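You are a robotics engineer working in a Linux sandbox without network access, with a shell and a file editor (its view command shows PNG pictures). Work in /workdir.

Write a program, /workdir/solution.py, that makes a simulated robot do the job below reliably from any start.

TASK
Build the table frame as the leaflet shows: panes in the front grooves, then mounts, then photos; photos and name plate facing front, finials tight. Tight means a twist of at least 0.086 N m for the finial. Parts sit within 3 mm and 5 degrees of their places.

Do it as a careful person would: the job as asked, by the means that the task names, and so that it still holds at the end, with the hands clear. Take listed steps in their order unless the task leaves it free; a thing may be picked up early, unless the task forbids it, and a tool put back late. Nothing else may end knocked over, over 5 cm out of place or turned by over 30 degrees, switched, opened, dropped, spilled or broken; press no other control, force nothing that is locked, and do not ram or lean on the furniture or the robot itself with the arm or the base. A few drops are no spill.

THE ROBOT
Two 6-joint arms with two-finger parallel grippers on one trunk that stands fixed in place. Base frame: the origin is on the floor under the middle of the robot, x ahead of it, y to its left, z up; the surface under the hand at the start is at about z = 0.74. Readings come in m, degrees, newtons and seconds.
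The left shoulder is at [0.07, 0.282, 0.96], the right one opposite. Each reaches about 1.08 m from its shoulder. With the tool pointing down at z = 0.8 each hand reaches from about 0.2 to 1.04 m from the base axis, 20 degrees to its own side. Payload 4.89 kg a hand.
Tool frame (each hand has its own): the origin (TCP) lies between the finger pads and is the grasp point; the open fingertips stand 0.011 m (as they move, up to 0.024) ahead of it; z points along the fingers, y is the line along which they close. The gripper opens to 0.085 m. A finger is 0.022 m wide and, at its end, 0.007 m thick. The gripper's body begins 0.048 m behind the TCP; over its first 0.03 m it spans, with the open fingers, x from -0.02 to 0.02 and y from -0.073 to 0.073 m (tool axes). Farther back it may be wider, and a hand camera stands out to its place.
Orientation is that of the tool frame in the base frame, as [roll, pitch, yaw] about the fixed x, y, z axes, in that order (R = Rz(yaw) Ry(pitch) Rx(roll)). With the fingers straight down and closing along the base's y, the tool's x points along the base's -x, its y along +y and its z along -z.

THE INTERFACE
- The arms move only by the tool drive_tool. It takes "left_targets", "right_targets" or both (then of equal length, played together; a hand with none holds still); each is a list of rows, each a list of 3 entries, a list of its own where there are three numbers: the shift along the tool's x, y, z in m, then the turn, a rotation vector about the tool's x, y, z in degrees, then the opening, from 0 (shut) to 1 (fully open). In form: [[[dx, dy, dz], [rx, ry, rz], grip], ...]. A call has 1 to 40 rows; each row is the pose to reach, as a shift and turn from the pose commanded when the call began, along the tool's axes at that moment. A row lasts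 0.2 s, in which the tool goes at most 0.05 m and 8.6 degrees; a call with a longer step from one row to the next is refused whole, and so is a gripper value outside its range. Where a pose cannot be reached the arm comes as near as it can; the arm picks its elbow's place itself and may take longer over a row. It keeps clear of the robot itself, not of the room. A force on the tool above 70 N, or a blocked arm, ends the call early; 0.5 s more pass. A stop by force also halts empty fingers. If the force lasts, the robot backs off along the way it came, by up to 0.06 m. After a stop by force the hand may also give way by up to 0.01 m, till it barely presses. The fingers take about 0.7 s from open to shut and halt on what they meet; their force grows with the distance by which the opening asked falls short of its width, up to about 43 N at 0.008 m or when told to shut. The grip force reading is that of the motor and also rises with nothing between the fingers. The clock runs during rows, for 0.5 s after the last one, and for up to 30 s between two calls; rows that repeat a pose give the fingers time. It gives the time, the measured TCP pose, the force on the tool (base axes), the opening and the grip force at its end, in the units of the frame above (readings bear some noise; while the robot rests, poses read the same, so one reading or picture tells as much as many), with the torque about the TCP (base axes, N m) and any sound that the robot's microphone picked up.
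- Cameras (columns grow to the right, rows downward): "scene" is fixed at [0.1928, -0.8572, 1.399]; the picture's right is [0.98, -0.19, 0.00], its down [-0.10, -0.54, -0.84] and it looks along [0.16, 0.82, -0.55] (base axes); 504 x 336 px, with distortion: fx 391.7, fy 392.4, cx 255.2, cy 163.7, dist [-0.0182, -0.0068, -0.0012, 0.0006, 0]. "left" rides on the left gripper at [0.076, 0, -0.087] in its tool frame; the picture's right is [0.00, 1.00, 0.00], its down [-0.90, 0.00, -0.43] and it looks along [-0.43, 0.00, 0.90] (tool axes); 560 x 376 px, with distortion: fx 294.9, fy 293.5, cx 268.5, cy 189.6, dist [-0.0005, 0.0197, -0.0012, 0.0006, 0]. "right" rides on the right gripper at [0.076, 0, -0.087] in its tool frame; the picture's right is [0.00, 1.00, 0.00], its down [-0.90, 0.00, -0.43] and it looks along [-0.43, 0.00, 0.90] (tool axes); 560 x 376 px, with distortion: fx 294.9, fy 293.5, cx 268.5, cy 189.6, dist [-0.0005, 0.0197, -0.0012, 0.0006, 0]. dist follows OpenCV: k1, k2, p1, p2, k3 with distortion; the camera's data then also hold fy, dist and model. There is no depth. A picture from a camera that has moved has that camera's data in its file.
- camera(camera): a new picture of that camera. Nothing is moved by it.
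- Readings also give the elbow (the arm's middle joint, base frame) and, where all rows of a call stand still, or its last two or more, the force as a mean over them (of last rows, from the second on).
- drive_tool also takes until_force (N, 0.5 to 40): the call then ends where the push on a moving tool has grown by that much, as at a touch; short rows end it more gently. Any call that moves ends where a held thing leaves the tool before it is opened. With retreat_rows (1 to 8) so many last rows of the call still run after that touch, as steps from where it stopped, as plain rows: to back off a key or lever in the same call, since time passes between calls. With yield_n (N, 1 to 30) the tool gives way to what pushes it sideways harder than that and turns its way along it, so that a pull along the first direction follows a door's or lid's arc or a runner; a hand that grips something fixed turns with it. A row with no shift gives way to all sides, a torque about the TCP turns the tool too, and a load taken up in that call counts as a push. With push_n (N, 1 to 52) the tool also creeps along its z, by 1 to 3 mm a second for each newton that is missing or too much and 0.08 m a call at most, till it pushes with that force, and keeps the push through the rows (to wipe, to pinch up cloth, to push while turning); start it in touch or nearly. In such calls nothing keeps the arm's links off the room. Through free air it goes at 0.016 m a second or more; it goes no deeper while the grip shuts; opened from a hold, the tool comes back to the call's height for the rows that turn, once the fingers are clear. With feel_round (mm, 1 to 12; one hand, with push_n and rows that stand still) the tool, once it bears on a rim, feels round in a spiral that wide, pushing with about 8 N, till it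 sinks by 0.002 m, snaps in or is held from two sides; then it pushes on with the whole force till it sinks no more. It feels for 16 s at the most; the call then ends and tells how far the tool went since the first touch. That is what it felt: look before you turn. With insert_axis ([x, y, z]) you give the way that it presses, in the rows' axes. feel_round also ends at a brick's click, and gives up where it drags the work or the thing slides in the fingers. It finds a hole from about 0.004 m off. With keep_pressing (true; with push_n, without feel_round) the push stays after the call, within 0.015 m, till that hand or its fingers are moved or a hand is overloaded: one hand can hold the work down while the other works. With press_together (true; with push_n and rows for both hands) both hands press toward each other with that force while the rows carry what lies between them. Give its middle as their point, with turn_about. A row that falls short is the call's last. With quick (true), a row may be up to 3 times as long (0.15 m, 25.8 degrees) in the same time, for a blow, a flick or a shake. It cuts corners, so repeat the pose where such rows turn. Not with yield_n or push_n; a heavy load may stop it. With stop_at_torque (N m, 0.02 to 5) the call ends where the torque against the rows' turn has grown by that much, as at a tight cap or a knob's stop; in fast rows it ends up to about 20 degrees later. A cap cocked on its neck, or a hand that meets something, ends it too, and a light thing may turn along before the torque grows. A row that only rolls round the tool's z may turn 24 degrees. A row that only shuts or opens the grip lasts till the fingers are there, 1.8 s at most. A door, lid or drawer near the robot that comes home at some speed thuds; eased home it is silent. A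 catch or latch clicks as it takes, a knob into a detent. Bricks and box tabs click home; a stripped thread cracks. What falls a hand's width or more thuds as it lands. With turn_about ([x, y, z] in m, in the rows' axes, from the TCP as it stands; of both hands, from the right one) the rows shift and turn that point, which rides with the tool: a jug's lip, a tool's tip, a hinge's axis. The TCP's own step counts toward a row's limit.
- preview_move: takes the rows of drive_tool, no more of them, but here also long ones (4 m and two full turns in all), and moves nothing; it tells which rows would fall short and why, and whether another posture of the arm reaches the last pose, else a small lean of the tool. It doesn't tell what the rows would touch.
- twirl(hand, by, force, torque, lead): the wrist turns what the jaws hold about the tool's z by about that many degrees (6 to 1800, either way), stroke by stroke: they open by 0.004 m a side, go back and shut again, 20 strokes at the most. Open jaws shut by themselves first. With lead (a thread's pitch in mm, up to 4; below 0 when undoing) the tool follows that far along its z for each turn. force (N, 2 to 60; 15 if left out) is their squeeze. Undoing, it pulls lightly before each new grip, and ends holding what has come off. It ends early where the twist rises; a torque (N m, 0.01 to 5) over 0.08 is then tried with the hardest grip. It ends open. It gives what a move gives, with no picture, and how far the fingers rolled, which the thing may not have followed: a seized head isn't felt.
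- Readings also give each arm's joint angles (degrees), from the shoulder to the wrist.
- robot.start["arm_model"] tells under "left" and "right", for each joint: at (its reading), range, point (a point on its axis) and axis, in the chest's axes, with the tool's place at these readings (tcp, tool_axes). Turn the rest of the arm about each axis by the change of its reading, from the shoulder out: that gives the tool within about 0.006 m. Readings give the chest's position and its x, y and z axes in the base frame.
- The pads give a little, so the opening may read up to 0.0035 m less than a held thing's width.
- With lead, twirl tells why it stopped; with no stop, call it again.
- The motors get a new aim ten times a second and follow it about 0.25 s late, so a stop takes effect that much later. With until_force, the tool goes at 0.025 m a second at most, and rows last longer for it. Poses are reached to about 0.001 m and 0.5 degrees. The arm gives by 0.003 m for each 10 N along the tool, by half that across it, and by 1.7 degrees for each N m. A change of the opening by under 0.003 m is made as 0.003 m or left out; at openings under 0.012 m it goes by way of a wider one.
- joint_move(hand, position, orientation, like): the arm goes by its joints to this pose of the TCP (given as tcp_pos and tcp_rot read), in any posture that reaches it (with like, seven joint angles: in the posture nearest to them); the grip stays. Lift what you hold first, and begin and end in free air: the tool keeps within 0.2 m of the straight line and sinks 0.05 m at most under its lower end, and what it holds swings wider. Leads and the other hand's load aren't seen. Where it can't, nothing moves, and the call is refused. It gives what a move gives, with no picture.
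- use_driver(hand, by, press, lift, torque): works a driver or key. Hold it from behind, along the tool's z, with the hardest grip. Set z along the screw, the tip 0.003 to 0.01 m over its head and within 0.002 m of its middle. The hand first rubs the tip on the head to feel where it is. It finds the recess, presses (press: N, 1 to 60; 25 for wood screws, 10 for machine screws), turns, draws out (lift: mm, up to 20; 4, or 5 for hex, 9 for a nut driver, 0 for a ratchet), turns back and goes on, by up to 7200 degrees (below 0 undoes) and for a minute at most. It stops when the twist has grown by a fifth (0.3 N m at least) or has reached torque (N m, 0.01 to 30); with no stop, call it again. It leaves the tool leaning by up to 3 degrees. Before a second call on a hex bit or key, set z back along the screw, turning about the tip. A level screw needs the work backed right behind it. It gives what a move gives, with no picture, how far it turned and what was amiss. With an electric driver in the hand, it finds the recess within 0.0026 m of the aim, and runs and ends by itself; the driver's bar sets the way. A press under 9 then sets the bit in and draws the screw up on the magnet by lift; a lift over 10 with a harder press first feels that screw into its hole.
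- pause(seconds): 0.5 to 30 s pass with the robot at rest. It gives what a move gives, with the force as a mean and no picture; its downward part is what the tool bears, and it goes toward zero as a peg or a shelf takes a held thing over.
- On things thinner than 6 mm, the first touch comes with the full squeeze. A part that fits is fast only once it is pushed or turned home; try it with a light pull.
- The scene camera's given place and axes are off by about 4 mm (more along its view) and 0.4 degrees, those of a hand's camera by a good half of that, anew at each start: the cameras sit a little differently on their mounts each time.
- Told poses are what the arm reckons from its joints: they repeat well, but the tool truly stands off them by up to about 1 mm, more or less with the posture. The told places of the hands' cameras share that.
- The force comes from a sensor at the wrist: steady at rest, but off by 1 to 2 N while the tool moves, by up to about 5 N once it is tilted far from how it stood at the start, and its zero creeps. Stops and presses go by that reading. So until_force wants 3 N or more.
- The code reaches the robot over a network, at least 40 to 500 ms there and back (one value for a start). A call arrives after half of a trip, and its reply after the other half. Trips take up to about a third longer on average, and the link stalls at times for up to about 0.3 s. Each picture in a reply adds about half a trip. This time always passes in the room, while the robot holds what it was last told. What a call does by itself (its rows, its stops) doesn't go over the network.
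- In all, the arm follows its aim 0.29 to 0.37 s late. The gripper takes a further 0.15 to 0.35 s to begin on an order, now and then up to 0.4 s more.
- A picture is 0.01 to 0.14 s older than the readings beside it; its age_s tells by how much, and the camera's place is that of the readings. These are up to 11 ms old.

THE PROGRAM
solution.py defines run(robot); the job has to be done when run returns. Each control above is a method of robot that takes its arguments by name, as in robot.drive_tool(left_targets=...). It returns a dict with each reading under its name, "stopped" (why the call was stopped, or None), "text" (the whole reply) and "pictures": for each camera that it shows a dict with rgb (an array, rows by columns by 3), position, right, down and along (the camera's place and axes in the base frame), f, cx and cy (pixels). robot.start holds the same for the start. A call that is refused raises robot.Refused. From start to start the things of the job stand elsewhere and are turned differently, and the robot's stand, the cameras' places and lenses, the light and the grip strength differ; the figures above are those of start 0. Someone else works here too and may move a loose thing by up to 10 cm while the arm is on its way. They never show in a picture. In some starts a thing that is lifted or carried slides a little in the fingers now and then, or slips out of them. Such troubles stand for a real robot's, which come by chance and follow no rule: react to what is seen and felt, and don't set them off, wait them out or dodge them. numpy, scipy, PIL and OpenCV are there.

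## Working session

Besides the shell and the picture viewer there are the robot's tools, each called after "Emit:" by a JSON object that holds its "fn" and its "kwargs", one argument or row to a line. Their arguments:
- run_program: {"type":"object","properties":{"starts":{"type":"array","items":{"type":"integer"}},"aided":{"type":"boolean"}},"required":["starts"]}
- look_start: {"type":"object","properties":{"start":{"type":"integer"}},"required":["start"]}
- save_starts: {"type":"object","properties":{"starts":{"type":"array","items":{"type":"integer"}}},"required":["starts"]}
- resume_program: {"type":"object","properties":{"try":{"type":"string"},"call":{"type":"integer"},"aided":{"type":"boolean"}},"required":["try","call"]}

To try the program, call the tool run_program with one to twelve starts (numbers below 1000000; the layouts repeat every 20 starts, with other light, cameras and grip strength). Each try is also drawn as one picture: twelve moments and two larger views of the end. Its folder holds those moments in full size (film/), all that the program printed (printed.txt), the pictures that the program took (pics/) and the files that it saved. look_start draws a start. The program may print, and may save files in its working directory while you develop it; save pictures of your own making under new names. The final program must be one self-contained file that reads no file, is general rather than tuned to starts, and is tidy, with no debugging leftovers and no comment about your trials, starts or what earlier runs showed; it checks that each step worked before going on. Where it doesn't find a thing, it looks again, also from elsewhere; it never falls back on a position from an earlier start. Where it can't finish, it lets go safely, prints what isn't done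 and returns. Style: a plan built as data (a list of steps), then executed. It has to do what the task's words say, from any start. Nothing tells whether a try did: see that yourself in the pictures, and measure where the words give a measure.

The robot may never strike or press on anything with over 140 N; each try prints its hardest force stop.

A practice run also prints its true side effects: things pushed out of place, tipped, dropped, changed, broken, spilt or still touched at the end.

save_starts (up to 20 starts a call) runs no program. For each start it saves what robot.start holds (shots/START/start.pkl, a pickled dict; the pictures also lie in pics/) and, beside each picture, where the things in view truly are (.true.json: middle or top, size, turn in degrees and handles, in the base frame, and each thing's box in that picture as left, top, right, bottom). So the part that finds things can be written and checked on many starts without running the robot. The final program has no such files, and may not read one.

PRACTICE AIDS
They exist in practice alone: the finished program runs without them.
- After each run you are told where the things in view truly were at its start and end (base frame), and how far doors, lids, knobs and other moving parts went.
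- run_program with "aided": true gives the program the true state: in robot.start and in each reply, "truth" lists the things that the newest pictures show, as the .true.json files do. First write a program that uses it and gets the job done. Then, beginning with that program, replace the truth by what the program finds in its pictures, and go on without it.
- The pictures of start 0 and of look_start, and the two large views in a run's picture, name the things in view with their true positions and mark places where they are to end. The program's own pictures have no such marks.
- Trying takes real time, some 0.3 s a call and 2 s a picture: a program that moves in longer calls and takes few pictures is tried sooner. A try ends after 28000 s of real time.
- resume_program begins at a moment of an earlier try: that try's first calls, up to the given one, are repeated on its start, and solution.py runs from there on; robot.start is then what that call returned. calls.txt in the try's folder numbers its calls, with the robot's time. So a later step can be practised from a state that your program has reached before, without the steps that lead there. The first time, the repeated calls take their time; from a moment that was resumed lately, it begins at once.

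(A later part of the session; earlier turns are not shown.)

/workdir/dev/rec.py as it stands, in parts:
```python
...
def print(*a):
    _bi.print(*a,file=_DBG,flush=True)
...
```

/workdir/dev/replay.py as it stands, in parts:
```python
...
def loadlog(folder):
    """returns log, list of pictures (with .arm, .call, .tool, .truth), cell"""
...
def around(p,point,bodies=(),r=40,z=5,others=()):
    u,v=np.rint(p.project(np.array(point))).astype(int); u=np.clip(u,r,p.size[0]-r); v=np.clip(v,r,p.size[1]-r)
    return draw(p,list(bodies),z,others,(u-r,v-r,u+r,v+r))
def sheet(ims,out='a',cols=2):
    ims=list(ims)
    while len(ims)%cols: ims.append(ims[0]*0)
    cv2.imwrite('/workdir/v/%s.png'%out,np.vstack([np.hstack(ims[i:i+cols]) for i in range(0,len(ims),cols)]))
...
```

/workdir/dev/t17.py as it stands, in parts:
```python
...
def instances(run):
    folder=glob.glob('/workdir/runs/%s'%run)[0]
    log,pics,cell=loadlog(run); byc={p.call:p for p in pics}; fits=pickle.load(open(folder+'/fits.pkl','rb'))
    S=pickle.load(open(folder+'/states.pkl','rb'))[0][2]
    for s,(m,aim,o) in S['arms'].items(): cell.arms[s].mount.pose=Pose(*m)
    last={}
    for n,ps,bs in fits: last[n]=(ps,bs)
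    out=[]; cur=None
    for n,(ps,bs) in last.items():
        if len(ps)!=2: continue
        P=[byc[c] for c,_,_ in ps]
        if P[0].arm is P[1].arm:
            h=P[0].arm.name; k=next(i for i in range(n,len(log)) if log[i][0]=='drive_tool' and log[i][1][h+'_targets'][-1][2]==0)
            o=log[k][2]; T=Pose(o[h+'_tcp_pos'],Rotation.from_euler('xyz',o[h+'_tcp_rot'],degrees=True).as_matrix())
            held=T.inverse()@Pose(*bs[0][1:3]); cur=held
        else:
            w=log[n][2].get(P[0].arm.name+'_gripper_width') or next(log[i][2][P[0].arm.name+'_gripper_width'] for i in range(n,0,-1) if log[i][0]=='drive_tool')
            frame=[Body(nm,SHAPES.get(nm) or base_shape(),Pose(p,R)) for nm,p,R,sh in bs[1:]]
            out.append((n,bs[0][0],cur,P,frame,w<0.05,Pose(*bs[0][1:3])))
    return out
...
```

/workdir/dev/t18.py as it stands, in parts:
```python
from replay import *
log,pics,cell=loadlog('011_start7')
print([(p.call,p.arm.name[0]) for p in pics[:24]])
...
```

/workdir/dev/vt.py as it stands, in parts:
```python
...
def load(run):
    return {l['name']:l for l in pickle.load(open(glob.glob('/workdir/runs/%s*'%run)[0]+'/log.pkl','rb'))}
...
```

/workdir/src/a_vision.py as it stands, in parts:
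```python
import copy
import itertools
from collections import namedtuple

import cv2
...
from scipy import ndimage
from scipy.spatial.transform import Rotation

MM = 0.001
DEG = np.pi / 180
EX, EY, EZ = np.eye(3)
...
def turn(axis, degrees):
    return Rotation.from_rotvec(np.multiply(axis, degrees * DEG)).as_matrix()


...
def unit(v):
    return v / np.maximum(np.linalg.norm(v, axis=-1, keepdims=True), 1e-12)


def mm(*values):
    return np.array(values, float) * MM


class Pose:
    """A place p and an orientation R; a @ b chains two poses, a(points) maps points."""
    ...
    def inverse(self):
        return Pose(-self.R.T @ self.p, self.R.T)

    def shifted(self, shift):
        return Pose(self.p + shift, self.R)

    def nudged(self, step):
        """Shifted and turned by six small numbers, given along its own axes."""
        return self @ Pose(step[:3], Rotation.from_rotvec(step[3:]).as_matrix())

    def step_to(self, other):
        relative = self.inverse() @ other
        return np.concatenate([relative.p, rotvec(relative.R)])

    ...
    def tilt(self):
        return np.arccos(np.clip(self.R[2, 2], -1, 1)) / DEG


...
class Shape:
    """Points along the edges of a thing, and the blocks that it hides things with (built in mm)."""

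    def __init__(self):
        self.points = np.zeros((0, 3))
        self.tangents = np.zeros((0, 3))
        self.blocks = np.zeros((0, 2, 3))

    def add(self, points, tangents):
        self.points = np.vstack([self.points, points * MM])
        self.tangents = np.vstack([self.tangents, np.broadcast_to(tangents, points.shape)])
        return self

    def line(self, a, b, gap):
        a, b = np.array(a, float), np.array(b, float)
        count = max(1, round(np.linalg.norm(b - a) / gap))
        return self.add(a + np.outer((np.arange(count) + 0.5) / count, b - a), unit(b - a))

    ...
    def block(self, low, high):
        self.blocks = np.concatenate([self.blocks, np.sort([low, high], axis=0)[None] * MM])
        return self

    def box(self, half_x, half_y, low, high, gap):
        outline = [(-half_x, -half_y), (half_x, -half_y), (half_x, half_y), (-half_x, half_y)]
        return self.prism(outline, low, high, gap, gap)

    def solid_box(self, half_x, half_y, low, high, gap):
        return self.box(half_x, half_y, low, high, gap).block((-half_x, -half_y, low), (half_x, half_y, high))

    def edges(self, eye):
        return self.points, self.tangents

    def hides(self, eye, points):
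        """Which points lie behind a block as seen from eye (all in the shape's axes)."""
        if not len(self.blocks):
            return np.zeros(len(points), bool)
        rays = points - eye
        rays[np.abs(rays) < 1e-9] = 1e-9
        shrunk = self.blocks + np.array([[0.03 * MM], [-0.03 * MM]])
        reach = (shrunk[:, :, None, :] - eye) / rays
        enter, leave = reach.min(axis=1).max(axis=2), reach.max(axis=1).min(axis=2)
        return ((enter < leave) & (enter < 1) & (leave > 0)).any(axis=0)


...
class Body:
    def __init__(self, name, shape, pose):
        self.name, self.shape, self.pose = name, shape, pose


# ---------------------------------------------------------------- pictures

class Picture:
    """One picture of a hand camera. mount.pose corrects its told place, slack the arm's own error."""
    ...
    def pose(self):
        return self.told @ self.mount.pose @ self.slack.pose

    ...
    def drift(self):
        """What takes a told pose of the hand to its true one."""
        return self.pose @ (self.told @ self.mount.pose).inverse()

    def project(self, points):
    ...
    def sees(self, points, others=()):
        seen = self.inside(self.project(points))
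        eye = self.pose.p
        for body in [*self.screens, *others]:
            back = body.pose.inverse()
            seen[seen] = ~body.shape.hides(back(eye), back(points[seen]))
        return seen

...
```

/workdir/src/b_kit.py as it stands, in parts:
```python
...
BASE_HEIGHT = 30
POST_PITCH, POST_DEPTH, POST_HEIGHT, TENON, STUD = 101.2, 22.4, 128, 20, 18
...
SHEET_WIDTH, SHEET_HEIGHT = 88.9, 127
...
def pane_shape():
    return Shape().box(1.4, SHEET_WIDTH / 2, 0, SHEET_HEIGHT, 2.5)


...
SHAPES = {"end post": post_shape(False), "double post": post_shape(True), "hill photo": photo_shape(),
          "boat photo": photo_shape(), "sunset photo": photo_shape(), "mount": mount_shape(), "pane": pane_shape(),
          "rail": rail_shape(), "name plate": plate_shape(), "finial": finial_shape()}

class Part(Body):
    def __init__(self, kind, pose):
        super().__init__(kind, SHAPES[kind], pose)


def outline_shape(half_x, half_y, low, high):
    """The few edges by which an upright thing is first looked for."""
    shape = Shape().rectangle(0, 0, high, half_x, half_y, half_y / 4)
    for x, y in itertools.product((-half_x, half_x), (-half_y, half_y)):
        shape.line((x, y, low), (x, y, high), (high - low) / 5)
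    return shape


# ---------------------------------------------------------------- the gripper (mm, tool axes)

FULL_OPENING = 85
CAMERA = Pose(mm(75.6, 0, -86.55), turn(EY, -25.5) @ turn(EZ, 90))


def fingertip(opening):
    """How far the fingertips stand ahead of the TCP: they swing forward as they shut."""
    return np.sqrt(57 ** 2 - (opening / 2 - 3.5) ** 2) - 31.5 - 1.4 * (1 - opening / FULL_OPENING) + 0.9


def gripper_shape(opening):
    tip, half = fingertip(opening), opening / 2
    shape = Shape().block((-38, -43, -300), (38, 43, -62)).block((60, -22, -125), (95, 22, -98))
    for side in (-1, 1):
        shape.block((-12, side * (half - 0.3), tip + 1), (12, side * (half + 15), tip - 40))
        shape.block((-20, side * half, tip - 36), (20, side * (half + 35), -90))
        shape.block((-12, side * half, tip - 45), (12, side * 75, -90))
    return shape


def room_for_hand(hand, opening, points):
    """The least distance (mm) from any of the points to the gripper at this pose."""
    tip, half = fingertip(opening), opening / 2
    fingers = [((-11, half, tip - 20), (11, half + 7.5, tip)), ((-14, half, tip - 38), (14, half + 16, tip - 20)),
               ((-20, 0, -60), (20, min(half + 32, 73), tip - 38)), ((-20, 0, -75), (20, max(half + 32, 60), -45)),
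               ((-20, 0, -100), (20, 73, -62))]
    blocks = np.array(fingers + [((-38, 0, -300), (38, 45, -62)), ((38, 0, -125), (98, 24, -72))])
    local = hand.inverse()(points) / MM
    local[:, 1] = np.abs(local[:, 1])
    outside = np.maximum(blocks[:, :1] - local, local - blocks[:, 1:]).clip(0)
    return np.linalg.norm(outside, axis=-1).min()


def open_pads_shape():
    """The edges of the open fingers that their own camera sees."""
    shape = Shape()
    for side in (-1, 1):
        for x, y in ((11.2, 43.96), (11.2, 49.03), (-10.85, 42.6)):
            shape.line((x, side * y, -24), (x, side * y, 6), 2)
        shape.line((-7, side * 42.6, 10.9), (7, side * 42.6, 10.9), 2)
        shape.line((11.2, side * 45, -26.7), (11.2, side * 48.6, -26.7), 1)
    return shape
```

View /workdir/v/a.png

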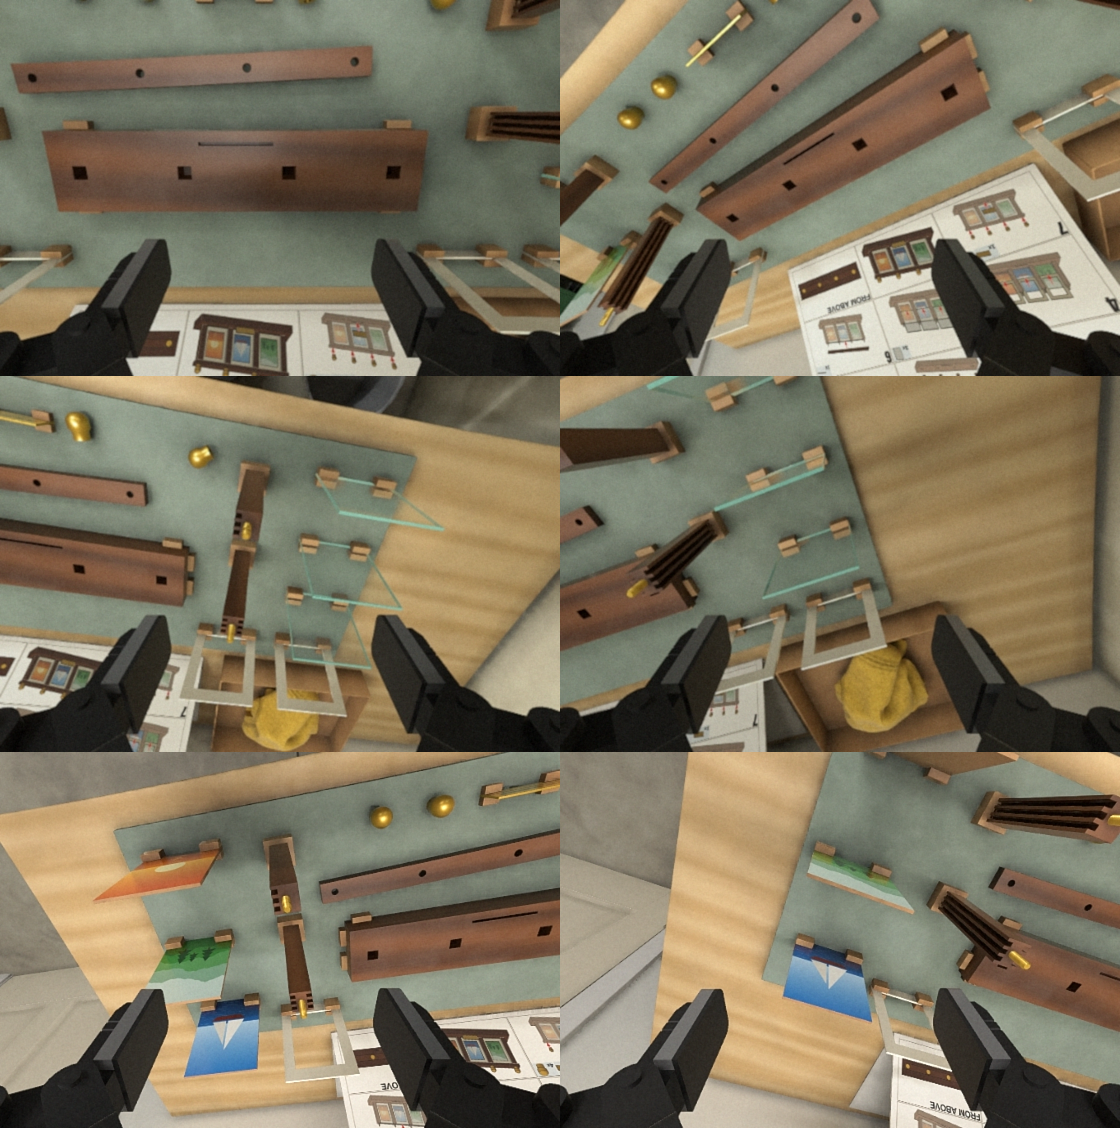

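```bash
cd /workdir && cat > dev/t19.py <<'E'
from replay import *
log,pics,cell=loadlog('011_start7')
S=pickle.load(open(glob.glob('/workdir/runs/011_start7')[0]+'/states.pkl','rb'))[0][2]
base=Pose(*S['base'])
for s,(m,aim,o) in S['arms'].items(): cell.arms[s].mount.pose=Pose(*m)
for n,p in S['loose']: print(n,base.inverse()(np.array(p[0]))*1000)
def ortho(p,xr,yr,z,k=3):
    xs=np.arange(xr[1],xr[0],-1/k); ys=np.arange(yr[1],yr[0],-1/k)
    P=base(np.stack(np.broadcast_arrays(xs[:,None],ys[None,:],z),-1)*MM)
    im=cv2.remap(p.rgb[:,:,::-1].astype(np.uint8),np.float32(p.project(P)),None,cv2.INTER_CUBIC)
    for x in range(-300,300,20):
        if xr[0]<x<xr[1]: r=int((xr[1]-x)*k); cv2.line(im,(0,r),(6,r),(255,255,255)); cv2.putText(im,str(x),(8,r+4),0,.35,(255,255,255))
    for y in range(-500,500,20):
        if yr[0]<y<yr[1]: c=int((yr[1]-y)*k); cv2.line(im,(c,0),(c,6),(255,255,255)); cv2.putText(im,str(y),(c-10,18),0,.35,(255,255,255))
    return im
a=ortho(pics[4],(-250,60),(130,450),-12,2); b=ortho(pics[1],(-250,60),(-110,210),-12,2)
sheet([a,b])
E
cd dev && python3 t19.py
```

```text
end post [-144.89  250.1    -9.6 ]
double post [-44.92 250.04  -9.58]
mount [ 99.94 364.68 -29.68]
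mount [100.16 245.   -29.94]
pane [-74.82 365.08 -29.63]
pane [ 10.17 365.   -29.6 ]
pane [-159.81  365.1   -29.63]
end post [-144.94 -250.03   -9.7 ]
double post [ -44.99 -250.1    -9.71]
boat photo [  70.08 -358.18  -29.9 ]
sunset photo [-159.91 -358.13  -29.59]
mount [ 100.29 -240.18  -29.98]
hill photo [ -44.88 -372.18  -29.81]
```

View /workdir/v/a.png

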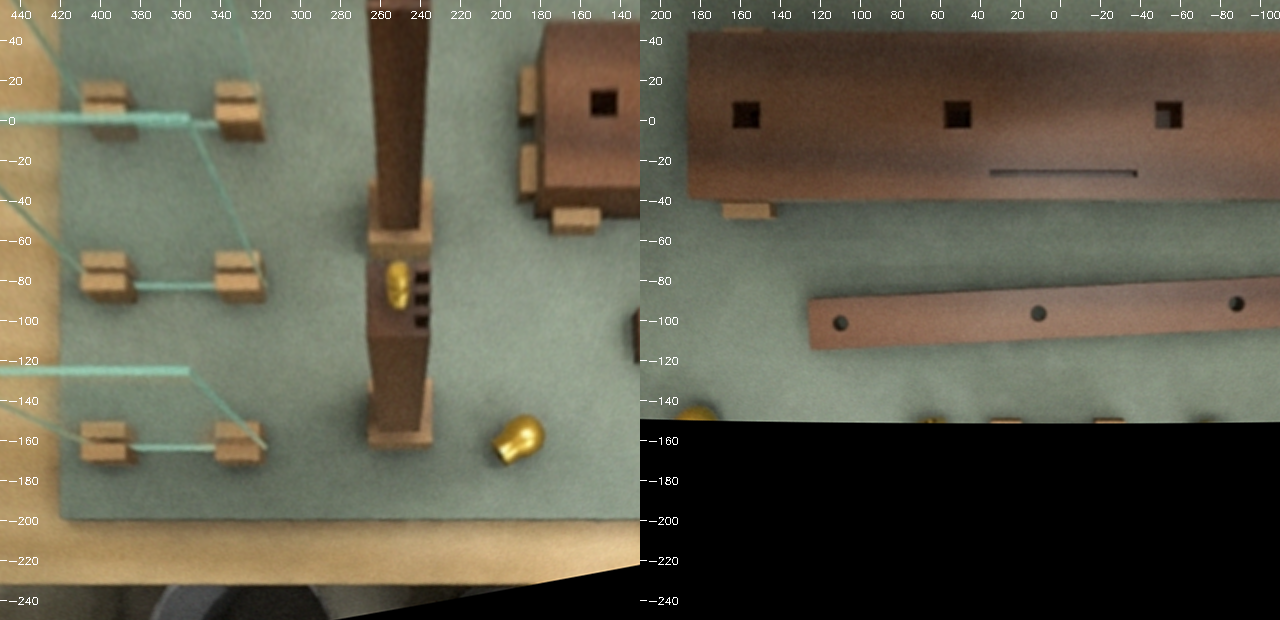

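```bash
cd /workdir && cat runs/011*/dbg.txt runs/008*/dbg.txt | grep -E "^  take" | awk '{k=$2; if($3 ~ /^[a-z]/){k=k" "$3; w=$4}else{w=$3}; a[k]=a[k]" "w} END{for(k in a) print k":"a[k]}'; echo; cat runs/011*/dbg.txt | grep -E "^  confirm" | awk '{k=$2; if($3 ~ /^[a-z]/){k=k" "$3; w=$4}else{w=$3}; a[k]=a[k]" "w} END{for(k in a) print k":"a[k]}'; echo; cat runs/011*/dbg.txt | grep -E "^  watch" | awk '{printf "%s ",$2}'; echo; grep -h "left the tool" runs/*/dbg.txt | cut -c1-330; grep -A28 "^14 " runs/011_start7/dbg.txt | cut -c1-420
```

```text
name plate: 70.1 69.9
finial: 20.3 20.8 20.4 20.4 20.8 20.8 20.5 20.1 20.5 20.1 20.9 20.9
hill photo: 3.0 2.7 2.9 2.7 2.9
rail: 26.5 26.0 25.8
boat photo: 3.0 2.7 2.9 2.7 2.9
sunset photo: 3.0 2.7 2.9 2.7 2.9
double post: 22.6 22.6 22.6 22.6 22.3 22.3 22.4 22.4 22.9 22.9
end post: 22.6 22.6 22.2 22.2 22.3 22.3 22.4 22.8 22.3 22.3
mount: 2.2 2.2 2.2 2.3 2.3 2.3 2.4 2.4 2.4 2.3 2.3 2.3 2.3 2.3
pane: 2.2 2.2 2.2 2.3 2.3 2.3 2.4 2.4 2.4 2.3 2.3 2.3

name plate: 0.71 0.58
finial: 0.73 0.8 0.83 0.86 0.75 0.59 0.84 0.8
hill photo: 0.88 0.87 0.45 0.87 0.86
rail: 0.8 0.83 0.69
boat photo: 0.79 0.83 0.83 0.77 0.83
sunset photo: 0.8 0.78 0.81 0.82 0.79
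double post: 0.75 0.72 0.76 0.69 0.76 0.75 0.76 0.69 0.75 0.69
end post: 0.77 0.83 0.79 0.8 0.8 0.8 0.78 0.77 0.76 0.76
mount: 0.9 0.82 0.83 0.85 0.82 0.77 0.92 0.81 0.84 0.89 0.85 0.83 0.85
pane: 0.8 0.8 0.83 0.81 0.74 0.81 0.88 0.83 0.82 0.8 0.81

0.77 0.76 0.76 0.84 0.84 0.85 0.82 0.79 0.74 0.82 0.71 0.69 0.72 0.75 0.77 0.72 0.82 0.88 0.8 0.8 0.77 0.69 0.71 0.72 0.65 0.79 0.62 0.78 0.78 0.77 0.86 0.37 0.82 0.82 0.78 0.74 0.81 0.64 0.7 0.69 0.92 0.71 0.64 0.73 0.7 0.94 0.79 0.77 0.72 0.76 0.87 0.8 0.8 0.72 0.7 0.81 0.65 0.72 0.75 0.87 0.66 0.69 0.65 0.68 0.95 0.75 0.78 0.7 0.8 0.81 0.73 0.75 0.72 
     #356 drive l t=749 [ 453.6 -152.  1076.4] [-179.9, -0.2, 89.7] F [-0.6, 1.0, 1.0] T [-0.16, -0.04, 0.04] w 0.0 30.7 heard: thud | stopped in row 20 (left hand): the held thing left the tool; the commanded pose is now the measured one
     #406 drive l t=820 [294.6  43.4 852.2] [-179.9, 15.3, -15.0] F [-1.4, -1.1, 0.0] T [0.13, -0.17, -0.05] w 0.0 21.7 stopped in row 6 (left hand): the held thing left the tool; the commanded pose is now the measured one
     #149 drive r t=279 [ 416.9 -422.   910. ] [-179.7, -0.3, -90.4] F [-0.6, 0.6, -1.1] T [-0.09, -0.06, 0.0] w 0.0 26.2 stopped in row 5 (right hand): the held thing left the tool; the commanded pose is now the measured one
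     #260 drive r t=479 [ 562.1 -289.9 1059.5] [-179.5, -0.2, -90.2] F [0.2, -0.3, -0.4] T [0.04, 0.06, 0.0] w 0.0 26.7 stopped in row 5 (right hand): the held thing left the tool; the commanded pose is now the measured one
     #99 drive l t=219 [416.8 149.2 932.4] [179.7, 0.1, 89.9] F [-0.5, -0.1, -1.5] T [0.04, -0.06, 0.01] w 0.0056 37.3 stopped in row 5 (left hand): the held thing left the tool; the commanded pose is now the measured one
14 finial 1
  inspect finial 0.77 [-168.55   64.    -19.47] [-0.25  0.02 -0.1  -1.39  0.   -0.  ]
  room 0 0.9934837867185964
  take finial 20.5 [ 0.29  0.39 -0.33  0.08 -0.2   0.18] [-1.4  0.2  0. ] 42.6
  room 6 4.9548448586884914
  stand 64.79996471071519 [ -0.22  -0.    22.66 151.98  -0.    96.45] [-115.     30.42   -4.45]
     #420 drive l t=889 [347.3 -19.8 786.5] [-179.7, -64.8, -89.9] F [1.6, 0.4, -0.1] T [0.06, 0.13, -0.2] w 0.0205 42.6 the left forearm leant on something, up to 79 N | hardest press of base, trunk or arm so far: 78 N | stops so far: 1 | stopped in row 4 (left hand): the arm was blocked (forearm on something outside); the commanded pose is now the measured one
  stood [-114.33    9.9    -4.9 ] [ 1.6  0.4 -0.1]
  inspect finial 0.64 [-114.4    10.08  -14.26] [-0.06  0.17 -9.36  0.    0.    0.  ]
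  room 0 6
  take finial 20.1 [-0.26  0.01  0.31 -0.1  -0.2   0.3 ] [ 0.4  0.7 -0.2] 42.2
  watch 0.66 [ 0.18 -0.35 -0.17  0.26  0.01 -0.  ] 20.1
  steady 4 False [0.43 0.48 0.04 0.25 0.01 0.06]
     #443 drive l t=938 [462.6   1.1 958.1] [-179.9, 0.2, 90.1] F [0.5, 0.2, 0.6] T [-0.04, 0.11, -0.05] w 0.0201 42.7 hardest press of base, trunk or arm so far: 78 N | stops so far: 1 | stopped in row 6 (left hand): the force on the tool changed by as much as was asked; the commanded pose now lies on the row's line, as far along as the tool got
  on stud [0.54 0.48 5.54 0.25 0.01 0.06]
     #444 twirl l t=1000 [462.4   1.1 956.5] [-179.9, 0.2, 90.5] F [0.4, 0.5, -0.5] T [-0.08, 0.09, -0.07] w 0.0296 0.0 hardest press of base, trunk or arm so far: 78 N | stops so far: 1 | fingers rolled: 900.0 | strokes: 7
  twirl [0.34 0.48 3.94 0.25 0.01 0.46] None
     #445 twirl l t=1063 [461.7   1.1 955.3] [-178.9, -0.1, 90.0] F [0.8, 0.4, -0.4] T [-0.1, 0.11, -0.05] w 0.03 0.1 hardest press of base, trunk or arm so far: 78 N | stops so far: 1 | fingers rolled: 900.0 | strokes: 7
  twirl [-0.62  0.56  2.74  0.55  1.01 -0.04] None
     #446 twirl l t=1100 [462.2   0.6 954.5] [-180.0, -1.2, 170.7] F [0.4, 0.5, 0.0] T [-0.06, 0.06, -0.08] w 0.0308 0.1 hardest press of base, trunk or arm so far: 78 N | stops so far: 1 | fingers rolled: 320.0 | strokes: 5 | stopped: the twist at the wrist rose to the torque asked for
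  twirl [-0.26  0.3   1.94  1.29  1.11 80.66] the twist at the wrist rose to the torque asked for
  confirm finial 0.75 [-1.03 -0.29  0.8   0.05 -0.02 -0.1 ] 452 1109.9
15 finial 0
  inspect finial 0.7 [-155.85  186.36  -20.07] [ 1.1   0.17  0.22  0.35  0.   -0.  ]
  room 0 5
  take finial 20.5 [0.09 0.63 0.1  0.36 0.2  0.13] [1.1 0.4 0.4] 42.8
  room 0 7.233073763798799
  stand 65.2002670256481 [ -0.17  -0.    22.23 151.64   0.    96.98] [-115.    120.11   -4.82]
  stood [-114.71   99.92  -12.87] [1.3 0.1 0.5]cat: 'runs/008*/dbg.txt': No such file or directory
```

```bash
cd /workdir && cp -r src dev/src_v1 && python3 - <<'E'
import re
def sub(f,a,b,n=1):
    s=open(f).read(); assert s.count(a)>=1,(f,a); open(f,'w').write(s.replace(a,b) if n==0 else s.replace(a,b,n))
f='src/a_vision.py'
sub(f,"import copy\nimport itertools\n","import copy\nimport functools\nimport itertools\n")
sub(f,"from scipy.spatial.transform","from scipy.spatial.distance import cdist\nfrom scipy.spatial.transform")
sub(f,'''def mm(*values):''','''def angle_between(a, b):
    return np.arccos(np.clip(a @ b, -1, 1)) / DEG


def swing(a, b):
    """The shortest turn that takes the direction a to the direction b."""
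    return turn(unit(np.cross(a, b)), angle_between(a, b))


def mm(*values):''')
sub(f,'''        return np.arccos(np.clip(self.R[2, 2], -1, 1)) / DEG
''','''        return angle_between(self.R[:, 2], EZ)

    def near(self, other, shift, angle):
        step = self.step_to(other)
        return np.linalg.norm(step[:3]) < shift * MM and np.linalg.norm(step[3:]) < angle * DEG
''')
sub(f,'''    """Points along the edges of a thing, and the blocks that it hides things with (built in mm)."""

    def __init__(self):
''','''    """Points along the edges of a thing, and the blocks that it is made of (built in mm)."""

    def __init__(self, clear=False):
        self.clear = clear
''')
sub(f,'''    def edges(self, eye):
        return self.points, self.tangents

''','''    @functools.cached_property
    def bulk(self):
        """Points all over its surface."""
        faces = [self.points]
        for low, high in self.blocks:
            ticks = [np.linspace(a, b, int((b - a) / (5 * MM)) + 2) for a, b in zip(low, high)]
            points = np.stack(np.meshgrid(*ticks), axis=-1).reshape(-1, 3)
            faces.append(points[((points == low) | (points == high)).any(axis=1)])
        return np.vstack(faces)

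    def distance(self, points):
        """From its blocks to the nearest of the points."""
        outside = np.maximum(self.blocks[:, :1] - points, points - self.blocks[:, 1:]).clip(0)
        return np.sqrt((outside * outside).sum(axis=-1).min(initial=1))

    def edges(self, eye):
        return self.points, self.tangents

''')
sub(f,"        if not len(self.blocks):\n","        if self.clear or not len(self.blocks):\n")
sub(f,'''        self.name, self.shape, self.pose = name, shape, pose
''','''        self.name, self.shape, self.pose = name, shape, pose

    @property
    def bulk(self):
        return self.pose(self.shape.bulk)
''')
f='src/b_kit.py'
sub(f,"return Shape().box(1.4, SHEET_WIDTH / 2, 0, SHEET_HEIGHT, 2.5)","return Shape(clear=True).solid_box(1.4, SHEET_WIDTH / 2, 0, SHEET_HEIGHT, 2.5)")
sub(f,'''class Part(Body):
    def __init__(self, kind, pose):
        super().__init__(kind, SHAPES[kind], pose)
''','''class Part(Body):
    """A part of the kit; one that has fallen is astray and may lie in any way."""

    def __init__(self, kind, pose):
        super().__init__(kind, SHAPES[kind], pose)
        self.astray = False


def jig_shape():
    return Shape().block((-48, -188, -BASE_HEIGHT), (48, 188, -10))


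def holder_shape(kind):
    """What a post, a sheet or the plate stands in, in that part's axes."""
    if kind.endswith("post"):
        return Shape().block((-16, -16, -TENON), (16, 16, -2))
    inner, outer, height = (15, 33, 8) if kind == "name plate" else (22, 45, 18)
    return Shape().block((-10, inner, 0), (10, outer, height)).block((-10, -inner, 0), (10, -outer, height))
''')
s=open(f).read()
a=s.index("def room_for_hand"); b=s.index("def open_pads_shape")
s=s[:a]+'''@functools.lru_cache
def hand_shape(opening):
    """The room that the gripper and its camera take up."""
    tip, half = fingertip(opening), opening / 2
    shape = Shape().block((-38, -45, -130), (38, 45, -62)).block((38, -24, -125), (98, 24, -72))
    for side in (-1, 1):
        shape.block((-11, side * half, tip - 20), (11, side * (half + 7.5), tip))
        shape.block((-14, side * half, tip - 38), (14, side * (half + 16), tip - 20))
        shape.block((-20, 0, -60), (20, side * min(half + 32, 73), tip - 38))
        shape.block((-20, 0, -75), (20, side * max(half + 32, 60), -45))
    return shape.block((-20, -73, -100), (20, 73, -62))


'''+s[b:]
s=s.replace('''def gripper_shape(opening):
    tip''','''def gripper_shape(opening):
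    """What the gripper may hide in a picture."""
    tip''')
open(f,'w').write(s)
E
cat > src/c_arm.py <<'E'


# ---------------------------------------------------------------- the arms

SHOULDER = mm(60, 420, 960)
UPPER_ARM, FOREARM, WRIST_OFFSET, WRIST_LINK, HAND_LENGTH, LINK_RADIUS = mm(425, 392, 130, 100, 242, 62)
TWIST_LIMIT = 168

Posture = namedtuple("Posture", "links twist in_reach")


class Trouble(Exception):
    """A step did not work out."""


def pointing(yaw=0.0, lean=0.0):
    """Fingers down, the camera looking along yaw; lean tips the fingers forward, away from the camera."""
    return turn(EZ, yaw) @ np.diag([-1.0, 1.0, -1.0]) @ turn(EY, -lean)


def backed(hand, distance):
    """The hand drawn back along its fingers by so many millimetres."""
    return hand @ Pose(mm(0, 0, -distance))


class Arm:
    """One arm and its load: held is the load's pose in the hand, drift the arm's own error where it is now."""

    def __init__(self, cell, name):
        self.cell, self.name = cell, name
        self.side = 1 if name == "left" else -1
        self.mount = Body("mount", None, Pose())
        self.aim = self.tool
        self.opening = FULL_OPENING
        self.load, self.held, self.drift, self.least_width = None, None, Pose(), 0.0

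    def reading(self, key):
        return np.array(self.cell.readings[f"{self.name}_{key}"], float)

    @property
    def other(self):
        return self.cell.arms[-self.side]

    @property
    def tool(self):
        angles = self.reading("tcp_rot")
        return Pose(self.reading("tcp_pos"), Rotation.from_euler("xyz", angles, degrees=True).as_matrix())

    @property
    def width(self):
        return float(self.reading("gripper_width")) / MM

    @property
    def gripper(self):
        return Body("gripper", gripper_shape(self.width), self.tool)

    def hand_for(self, pose):
        """The pose of the hand that puts its load at this pose."""
        return self.drift.inverse() @ pose @ self.held.inverse()

    @property
    def load_pose(self):
        return self.drift @ self.tool @ self.held

    def azimuth(self, wrist):
        """The direction of the arm's plane with the wrist at this place."""
        x, y = wrist[0] - SHOULDER[0], wrist[1] - SHOULDER[1] * self.side
        return (np.arctan2(y, x) + self.side * np.arcsin(min(WRIST_OFFSET / np.hypot(x, y), 1))) / DEG

    def posture(self, hand):
        """Points along the forearm and wrist, and the angle of the last joint, at this pose of the hand."""
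        wrist = hand.p - HAND_LENGTH * hand.R[:, 2]
        normal = turn(EZ, self.azimuth(wrist))[:, 1]
        outward = unit(np.cross(hand.R[:, 2], normal))
        bend = wrist - WRIST_LINK * outward
        end, shoulder = bend + self.side * WRIST_OFFSET * normal, SHOULDER * (1, self.side, 1)
        span = np.linalg.norm(end - shoulder)
        along = (UPPER_ARM ** 2 - FOREARM ** 2 + span ** 2) / (2 * span)
        up = np.sqrt(max(UPPER_ARM ** 2 - along ** 2, 0))
        elbow = shoulder + (along * (end - shoulder) + up * np.cross(end - shoulder, normal)) / span
        chain = [(elbow + end) / 2, end, bend, wrist, (wrist + hand.p) / 2]
        twist = np.arctan2(-outward @ hand.R[:, 1], -outward @ hand.R[:, 0]) / DEG
        return Posture(np.linspace(chain[:-1], chain[1:], 4).reshape(-1, 3), twist,
                       0.16 < span < 0.8 and abs(twist) < TWIST_LIMIT and abs(hand.R[:, 2] @ normal) < 0.93)

    def room(self, hand, opening, points, floor):
        """How far (mm) hand and arm stay from the points and the floor's level; below 0 if out of reach."""
        links, _, in_reach = self.posture(hand)
        if not in_reach:
            return -np.inf
        shape = hand_shape(opening)
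        middles, halves = shape.blocks.mean(axis=1), np.ptp(shape.blocks, axis=1) / 2
        lowest = (hand(middles)[:, 2] - halves @ np.abs(hand.R[2])).min()
        local = hand.inverse()(points)
        close = np.abs(local - mm(30, 0, -50)).max(axis=1) < 0.11
        by_links = min(cdist(links, points[::3]).min(), links[:, 2].min() - floor) - LINK_RADIUS
        return min(shape.distance(local[close]), lowest - floor, by_links) / MM

    def call(self, control, **arguments):
        reply = self.cell.readings = getattr(self.cell.robot, control)(**arguments)
        if self.load and self.opening == 0 and self.width < self.least_width:
            part = self.load
            self.cell.lose(part, self.load_pose)
            raise Trouble(f"the {part.name} slipped out of the fingers")
        return reply

    def rows(self, poses):
        steps = [self.aim.step_to(pose) for pose in poses]
        return {f"{self.name}_targets": [[s[:3].tolist(), (s[3:] / DEG).tolist(), self.opening / FULL_OPENING]
                                         for s in steps]}

    def drive(self, poses, **options):
        """Run through these poses, one a row. Returns why it stopped early, or None."""
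        for first in range(0, len(poses), 40):
            batch = poses[first:first + 40]
            stopped = self.call("drive_tool", **self.rows(batch), **options)["stopped"]
            if stopped:
                self.aim = self.tool
                return stopped
            self.aim = batch[-1]
        return None

    def move(self, *targets, step=40, **options):
        """Straight lines through the targets, at most step millimetres a row."""
        poses, last = [], self.aim
        for target in targets:
            change = last.step_to(target)
            rows = int(max(np.linalg.norm(change[:3]) / (step * MM), np.linalg.norm(change[3:]) / (8 * DEG))) + 1
            poses += [last.nudged(change * (i + 1) / rows) for i in range(rows)]
            last = target
        return self.drive(poses + [last], **options)

    def shift(self, x=0.0, y=0.0, z=0.0, **options):
        return self.move(self.aim.shifted(mm(x, y, z)), **options)

    def grip(self, opening):
        self.opening = opening
        return self.drive([self.aim] * 2)

    def route(self, target, height):
        """Up to the height, across and down. Wide turns are made fingers down, so the wrist stays off its stop."""
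        ends = [self.tool, target]
        top = max(height, *(pose.p[2] for pose in ends))
        first, last = (Pose([*pose.p[:2], top], pose.R) for pose in ends)
        twists = [self.posture(pose).twist for pose in (first, last)]
        stations = int(max(np.ptp(twists), np.linalg.norm(first.step_to(last)[3:]) / DEG) / 110)
        ways = [first] if top - ends[0].p[2] > 2 * MM else []
        for *place, twist in np.linspace([*first.p, twists[0]], [*last.p, twists[1]], stations + 2)[1:-1]:
            ways.append(Pose(place, pointing(self.azimuth(place) + twist)))
        return ways + ([last] if top - target.p[2] > 2 * MM else []) + [target]

    def go(self, target, height=0.0):
        """Move in free air."""
        self.aim = self.tool
        stopped = self.move(*self.route(target, height))
        if stopped or not self.tool.near(target, 5, 2):
            raise Trouble(f"the {self.name} arm did not get where it was sent ({stopped or 'it fell short'})")

    def look(self):
        data = self.cell.robot.camera(camera=self.name)["pictures"][self.name]
        picture = Picture(data, self.mount, [self.gripper, self.other.gripper])
        picture.told.p = self.tool.p + picture.told.R @ CAMERA.R.T @ CAMERA.p
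        return picture
E
cat > dev/t20.py <<'E'
from replay import *
# check posture() against the logged elbow and last joint
for run in('011_start7','012_start2'):
    log,pics,cell=loadlog(run); E=[]
    for name,kw,o in log:
        if 'left_tcp_pos' not in o: continue
        cell.readings=o
        for a in cell.arms.values():
            P=a.posture(a.tool); q=a.reading('joint angles'); el=2*P.links[0]-P.links[1]
            E.append([a.side,np.linalg.norm(el-a.reading('elbow'))*1000,P.twist,q[6],P.in_reach,q[3],o['clock']])
    E=np.array(E)
    for s in(1,-1):
        e=E[E[:,0]==s]; print(s,np.percentile(e[:,1],[50,99,100]),np.percentile(e[:,2]+s*e[:,3],[0,50,100]),e[e[:,4]==0][:6])
E
cd dev && python3 t20.py
```

```text
1 [ 7.07 11.54 13.22] [-194.62 -108.67  324.26] []
-1 [ 8.47 13.51 16.83] [-228.4   138.74  240.71] []
1 [ 7.85  9.26 11.29] [-156.8   -92.98   99.91] []
-1 [ 8.19 13.6  13.73] [-150.01  157.11  239.94] []
```

```bash
cd /workdir/dev && sed -i 's/e\[:,2\]+s\*e\[:,3\]/e[:,2]-s*e[:,3]/' t20.py && python3 t20.py
```

```text
1 [ 7.07 11.54 13.22] [0.26 0.53 2.1 ] []
-1 [ 8.47 13.51 16.83] [-1.39 -0.63 -0.34] []
1 [ 7.85  9.26 11.29] [0.27 0.59 0.98] []
-1 [ 8.19 13.6  13.73] [-1.26 -0.62 -0.33] []
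```

```bash
cd /workdir && python3 -c "import cv2;print(cv2.__version__, hasattr(cv2,'createLineSegmentDetector'))"; grep -hE "DROP|VIEWS|slipped|trouble" runs/012*/dbg.txt | cut -c1-150; cat > dev/t21.py <<'E'
from replay import *
log,pics,cell=loadlog('012_start3')
p=pics[-1]; 
for t in p.truth: print(t)
E
cd dev; python3 t21.py | tail -8
```

```text
4.12.0 True
  trouble the double post slipped out of the fingers
  VIEWS 'double post' [102, 104, 106, 108, 110, 112]
  DROP hill photo [ -36.69 -294.63  181.08]
  trouble dropped
  VIEWS 'hill photo' [148, 150, 152, 154, 156, 158]
  DROP boat photo [   5.97 -100.89  143.71]
  trouble dropped
  VIEWS 'boat photo' [175, 177, 179, 181, 183, 185]
  DROP hill photo [ -39.81 -331.58  181.4 ]
  trouble dropped
  VIEWS 'hill photo' [153, 155, 157, 159, 161, 163]
  DROP boat photo [  6.85  -0.32 158.29]
  trouble dropped
  VIEWS 'boat photo' [174, 176, 178, 180, 182, 184]
  DROP sunset photo [   6.6  -100.61  157.85]
  trouble dropped
  VIEWS 'sunset photo' [195, 197, 199, 201, 203, 205]
  DROP mount [ -0.5  101.32 158.5 ]
  trouble dropped
  VIEWS 'mount' [217, 219, 221, 223, 225, 227]
  DROP mount [ 100.33 -240.03   -0.36]
  trouble dropped
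  VIEWS 'mount' [239, 241, 243, 245, 247, 249]
  DROP mount [ 66.67 209.59 181.91]
  trouble dropped
  VIEWS 'mount' [261, 263, 265, 267, 269, 271]
  DROP pane [ -6.77 101.39 157.52]
  trouble dropped
  VIEWS 'pane' [287, 289, 291, 293, 295, 297]
  DROP pane [ -6.93   0.32 157.6 ]
  trouble dropped
  DROP hill photo [ -40.88 -332.54  180.93]
  trouble dropped
  VIEWS 'hill photo' [151, 153, 155, 157, 159, 161]
  DROP boat photo [  6.56   0.16 158.52]
  trouble dropped
  DROP hill photo [ -36.84 -293.21  181.12]
  trouble dropped
  VIEWS 'hill photo' [158, 160, 162, 164, 166, 168]
  DROP boat photo [  5.76   0.44 157.92]
  trouble dropped
{'name': 'small window mount', 'centre': [0.479, 0.085, 0.845], 'size': [0.089, 0.003, 0.127], 'yaw': -90.0, 'tilt': 4, 'foot_top_z': [0.782, 0.909]}
{'name': 'boat photo', 'centre': [0.469, -0.049, 0.846], 'size': [0.089, 0.003, 0.127], 'yaw': -90.0, 'tilt': 0, 'foot_top_z': [0.782, 0.909]}
{'name': 'small pane', 'centre': [0.456, 0.053, 0.846], 'size': [0.089, 0.002, 0.127], 'yaw': -90.0, 'tilt': 0, 'foot_top_z': [0.782, 0.909]}
{'name': 'small window mount', 'centre': [0.56, -0.29, 0.816], 'size': [0.089, 0.003, 0.127], 'yaw': -90.0, 'tilt': 2, 'foot_top_z': [0.752, 0.879]}
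{'name': 'sunset photo', 'centre': [0.469, -0.153, 0.846], 'size': [0.089, 0.003, 0.127], 'yaw': -90.0, 'tilt': 1, 'foot_top_z': [0.782, 0.91]}
{'name': 'top rail', 'centre': [0.359, -0.05, 0.758], 'size': [0.336, 0.026, 0.012], 'yaw': -90.0, 'tilt': 0, 'foot_top_z': [0.752, 0.764]}
{'name': 'name plate', 'centre': [0.299, -0.05, 0.767], 'size': [0.07, 0.002, 0.03], 'yaw': -90.0, 'tilt': 0, 'foot_top_z': [0.752, 0.782]}
{'name': 'finial', 'centre': [0.299, 0.09, 0.765], 'size': [0.021, 0.021, 0.026], 'yaw': -90.0, 'tilt': 0, 'foot_top_z': [0.752, 0.778]}
```

```bash
cd /workdir && cat > dev/t22.py <<'E'
from replay import *
log,pics,cell=loadlog('011_start7')
F=pickle.load(open('/workdir/runs/011_start7/fits.pkl','rb'))
by={p.call:p for p in pics}
ims=[]; seen=set()
for n,ps,bs in F:
    if len(bs)!=1 or len(ps)!=2: continue
    name,p,R,sh=bs[0]
    if name in('hill photo','boat photo','sunset photo','name plate','end post','rail') and (p[2]>0.79 or name=='name plate' and p[0]>0.4) and name not in seen:
        seen.add(name); P=Pose(p,R); q=by[ps[1][0]]; q.told=Pose(ps[1][1],ps[1][2])
        ims.append(around(q,P(mm(0,0,{'name plate':15,'rail':0}.get(name,63))),r=90,z=2))
sheet(ims,cols=3)
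E
cd dev; python3 t22.py
```

```text
(no output)
```

View /workdir/v/a.png

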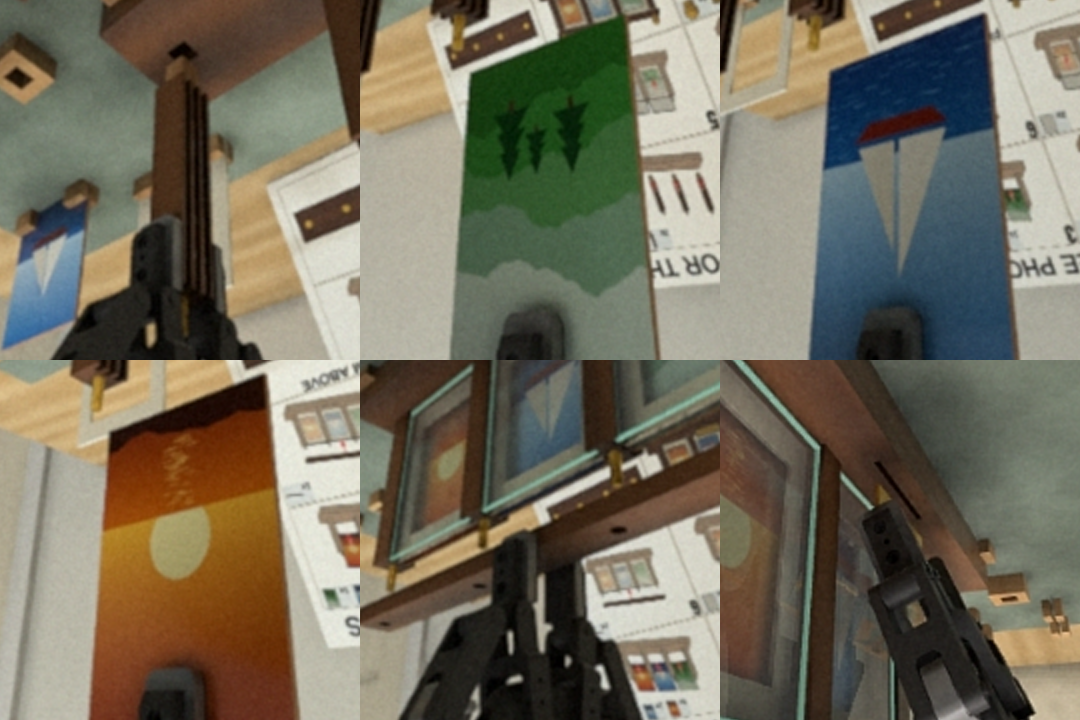

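```bash
cd /workdir && cat > dev/t23.py <<'E'
from replay import *
log,pics,cell=loadlog('011_start7')
S=pickle.load(open(glob.glob('/workdir/runs/011_start7')[0]+'/states.pkl','rb'))[0][2]
base=Pose(*S['base'])
for s,(m,aim,o) in S['arms'].items(): cell.arms[s].mount.pose=Pose(*m)
P=base(mm(-163,0,-15)); c=[]
for p in pics:
    if p.sees(P[None])[0] and p.call<540:
        d=p.pose.p-P; c.append((d[0]/np.linalg.norm(d)**2,p))
c.sort(key=lambda t:t[0])
ims=[around(p,P,r=50,z=3)[::-1,::-1] for _,p in c[:4]+c[-2:]]
ims+=[around(p,base(mm(-28,0,6)),r=50,z=3)[::-1,::-1] for p in pics[-2:]]
P=base(mm(-160,-358,30)); c=[]
for p in pics[:30]:
    if p.sees(P[None])[0]:
        d=p.pose.p-P; c.append((-d[0]/np.linalg.norm(d)**2,p))
c.sort(key=lambda t:t[0]); ims+=[around(p,P,r=50,z=3) for _,p in c[:2]]
sheet(ims,cols=5)
E
cd dev; python3 t23.py
```

```text
(no output)
```

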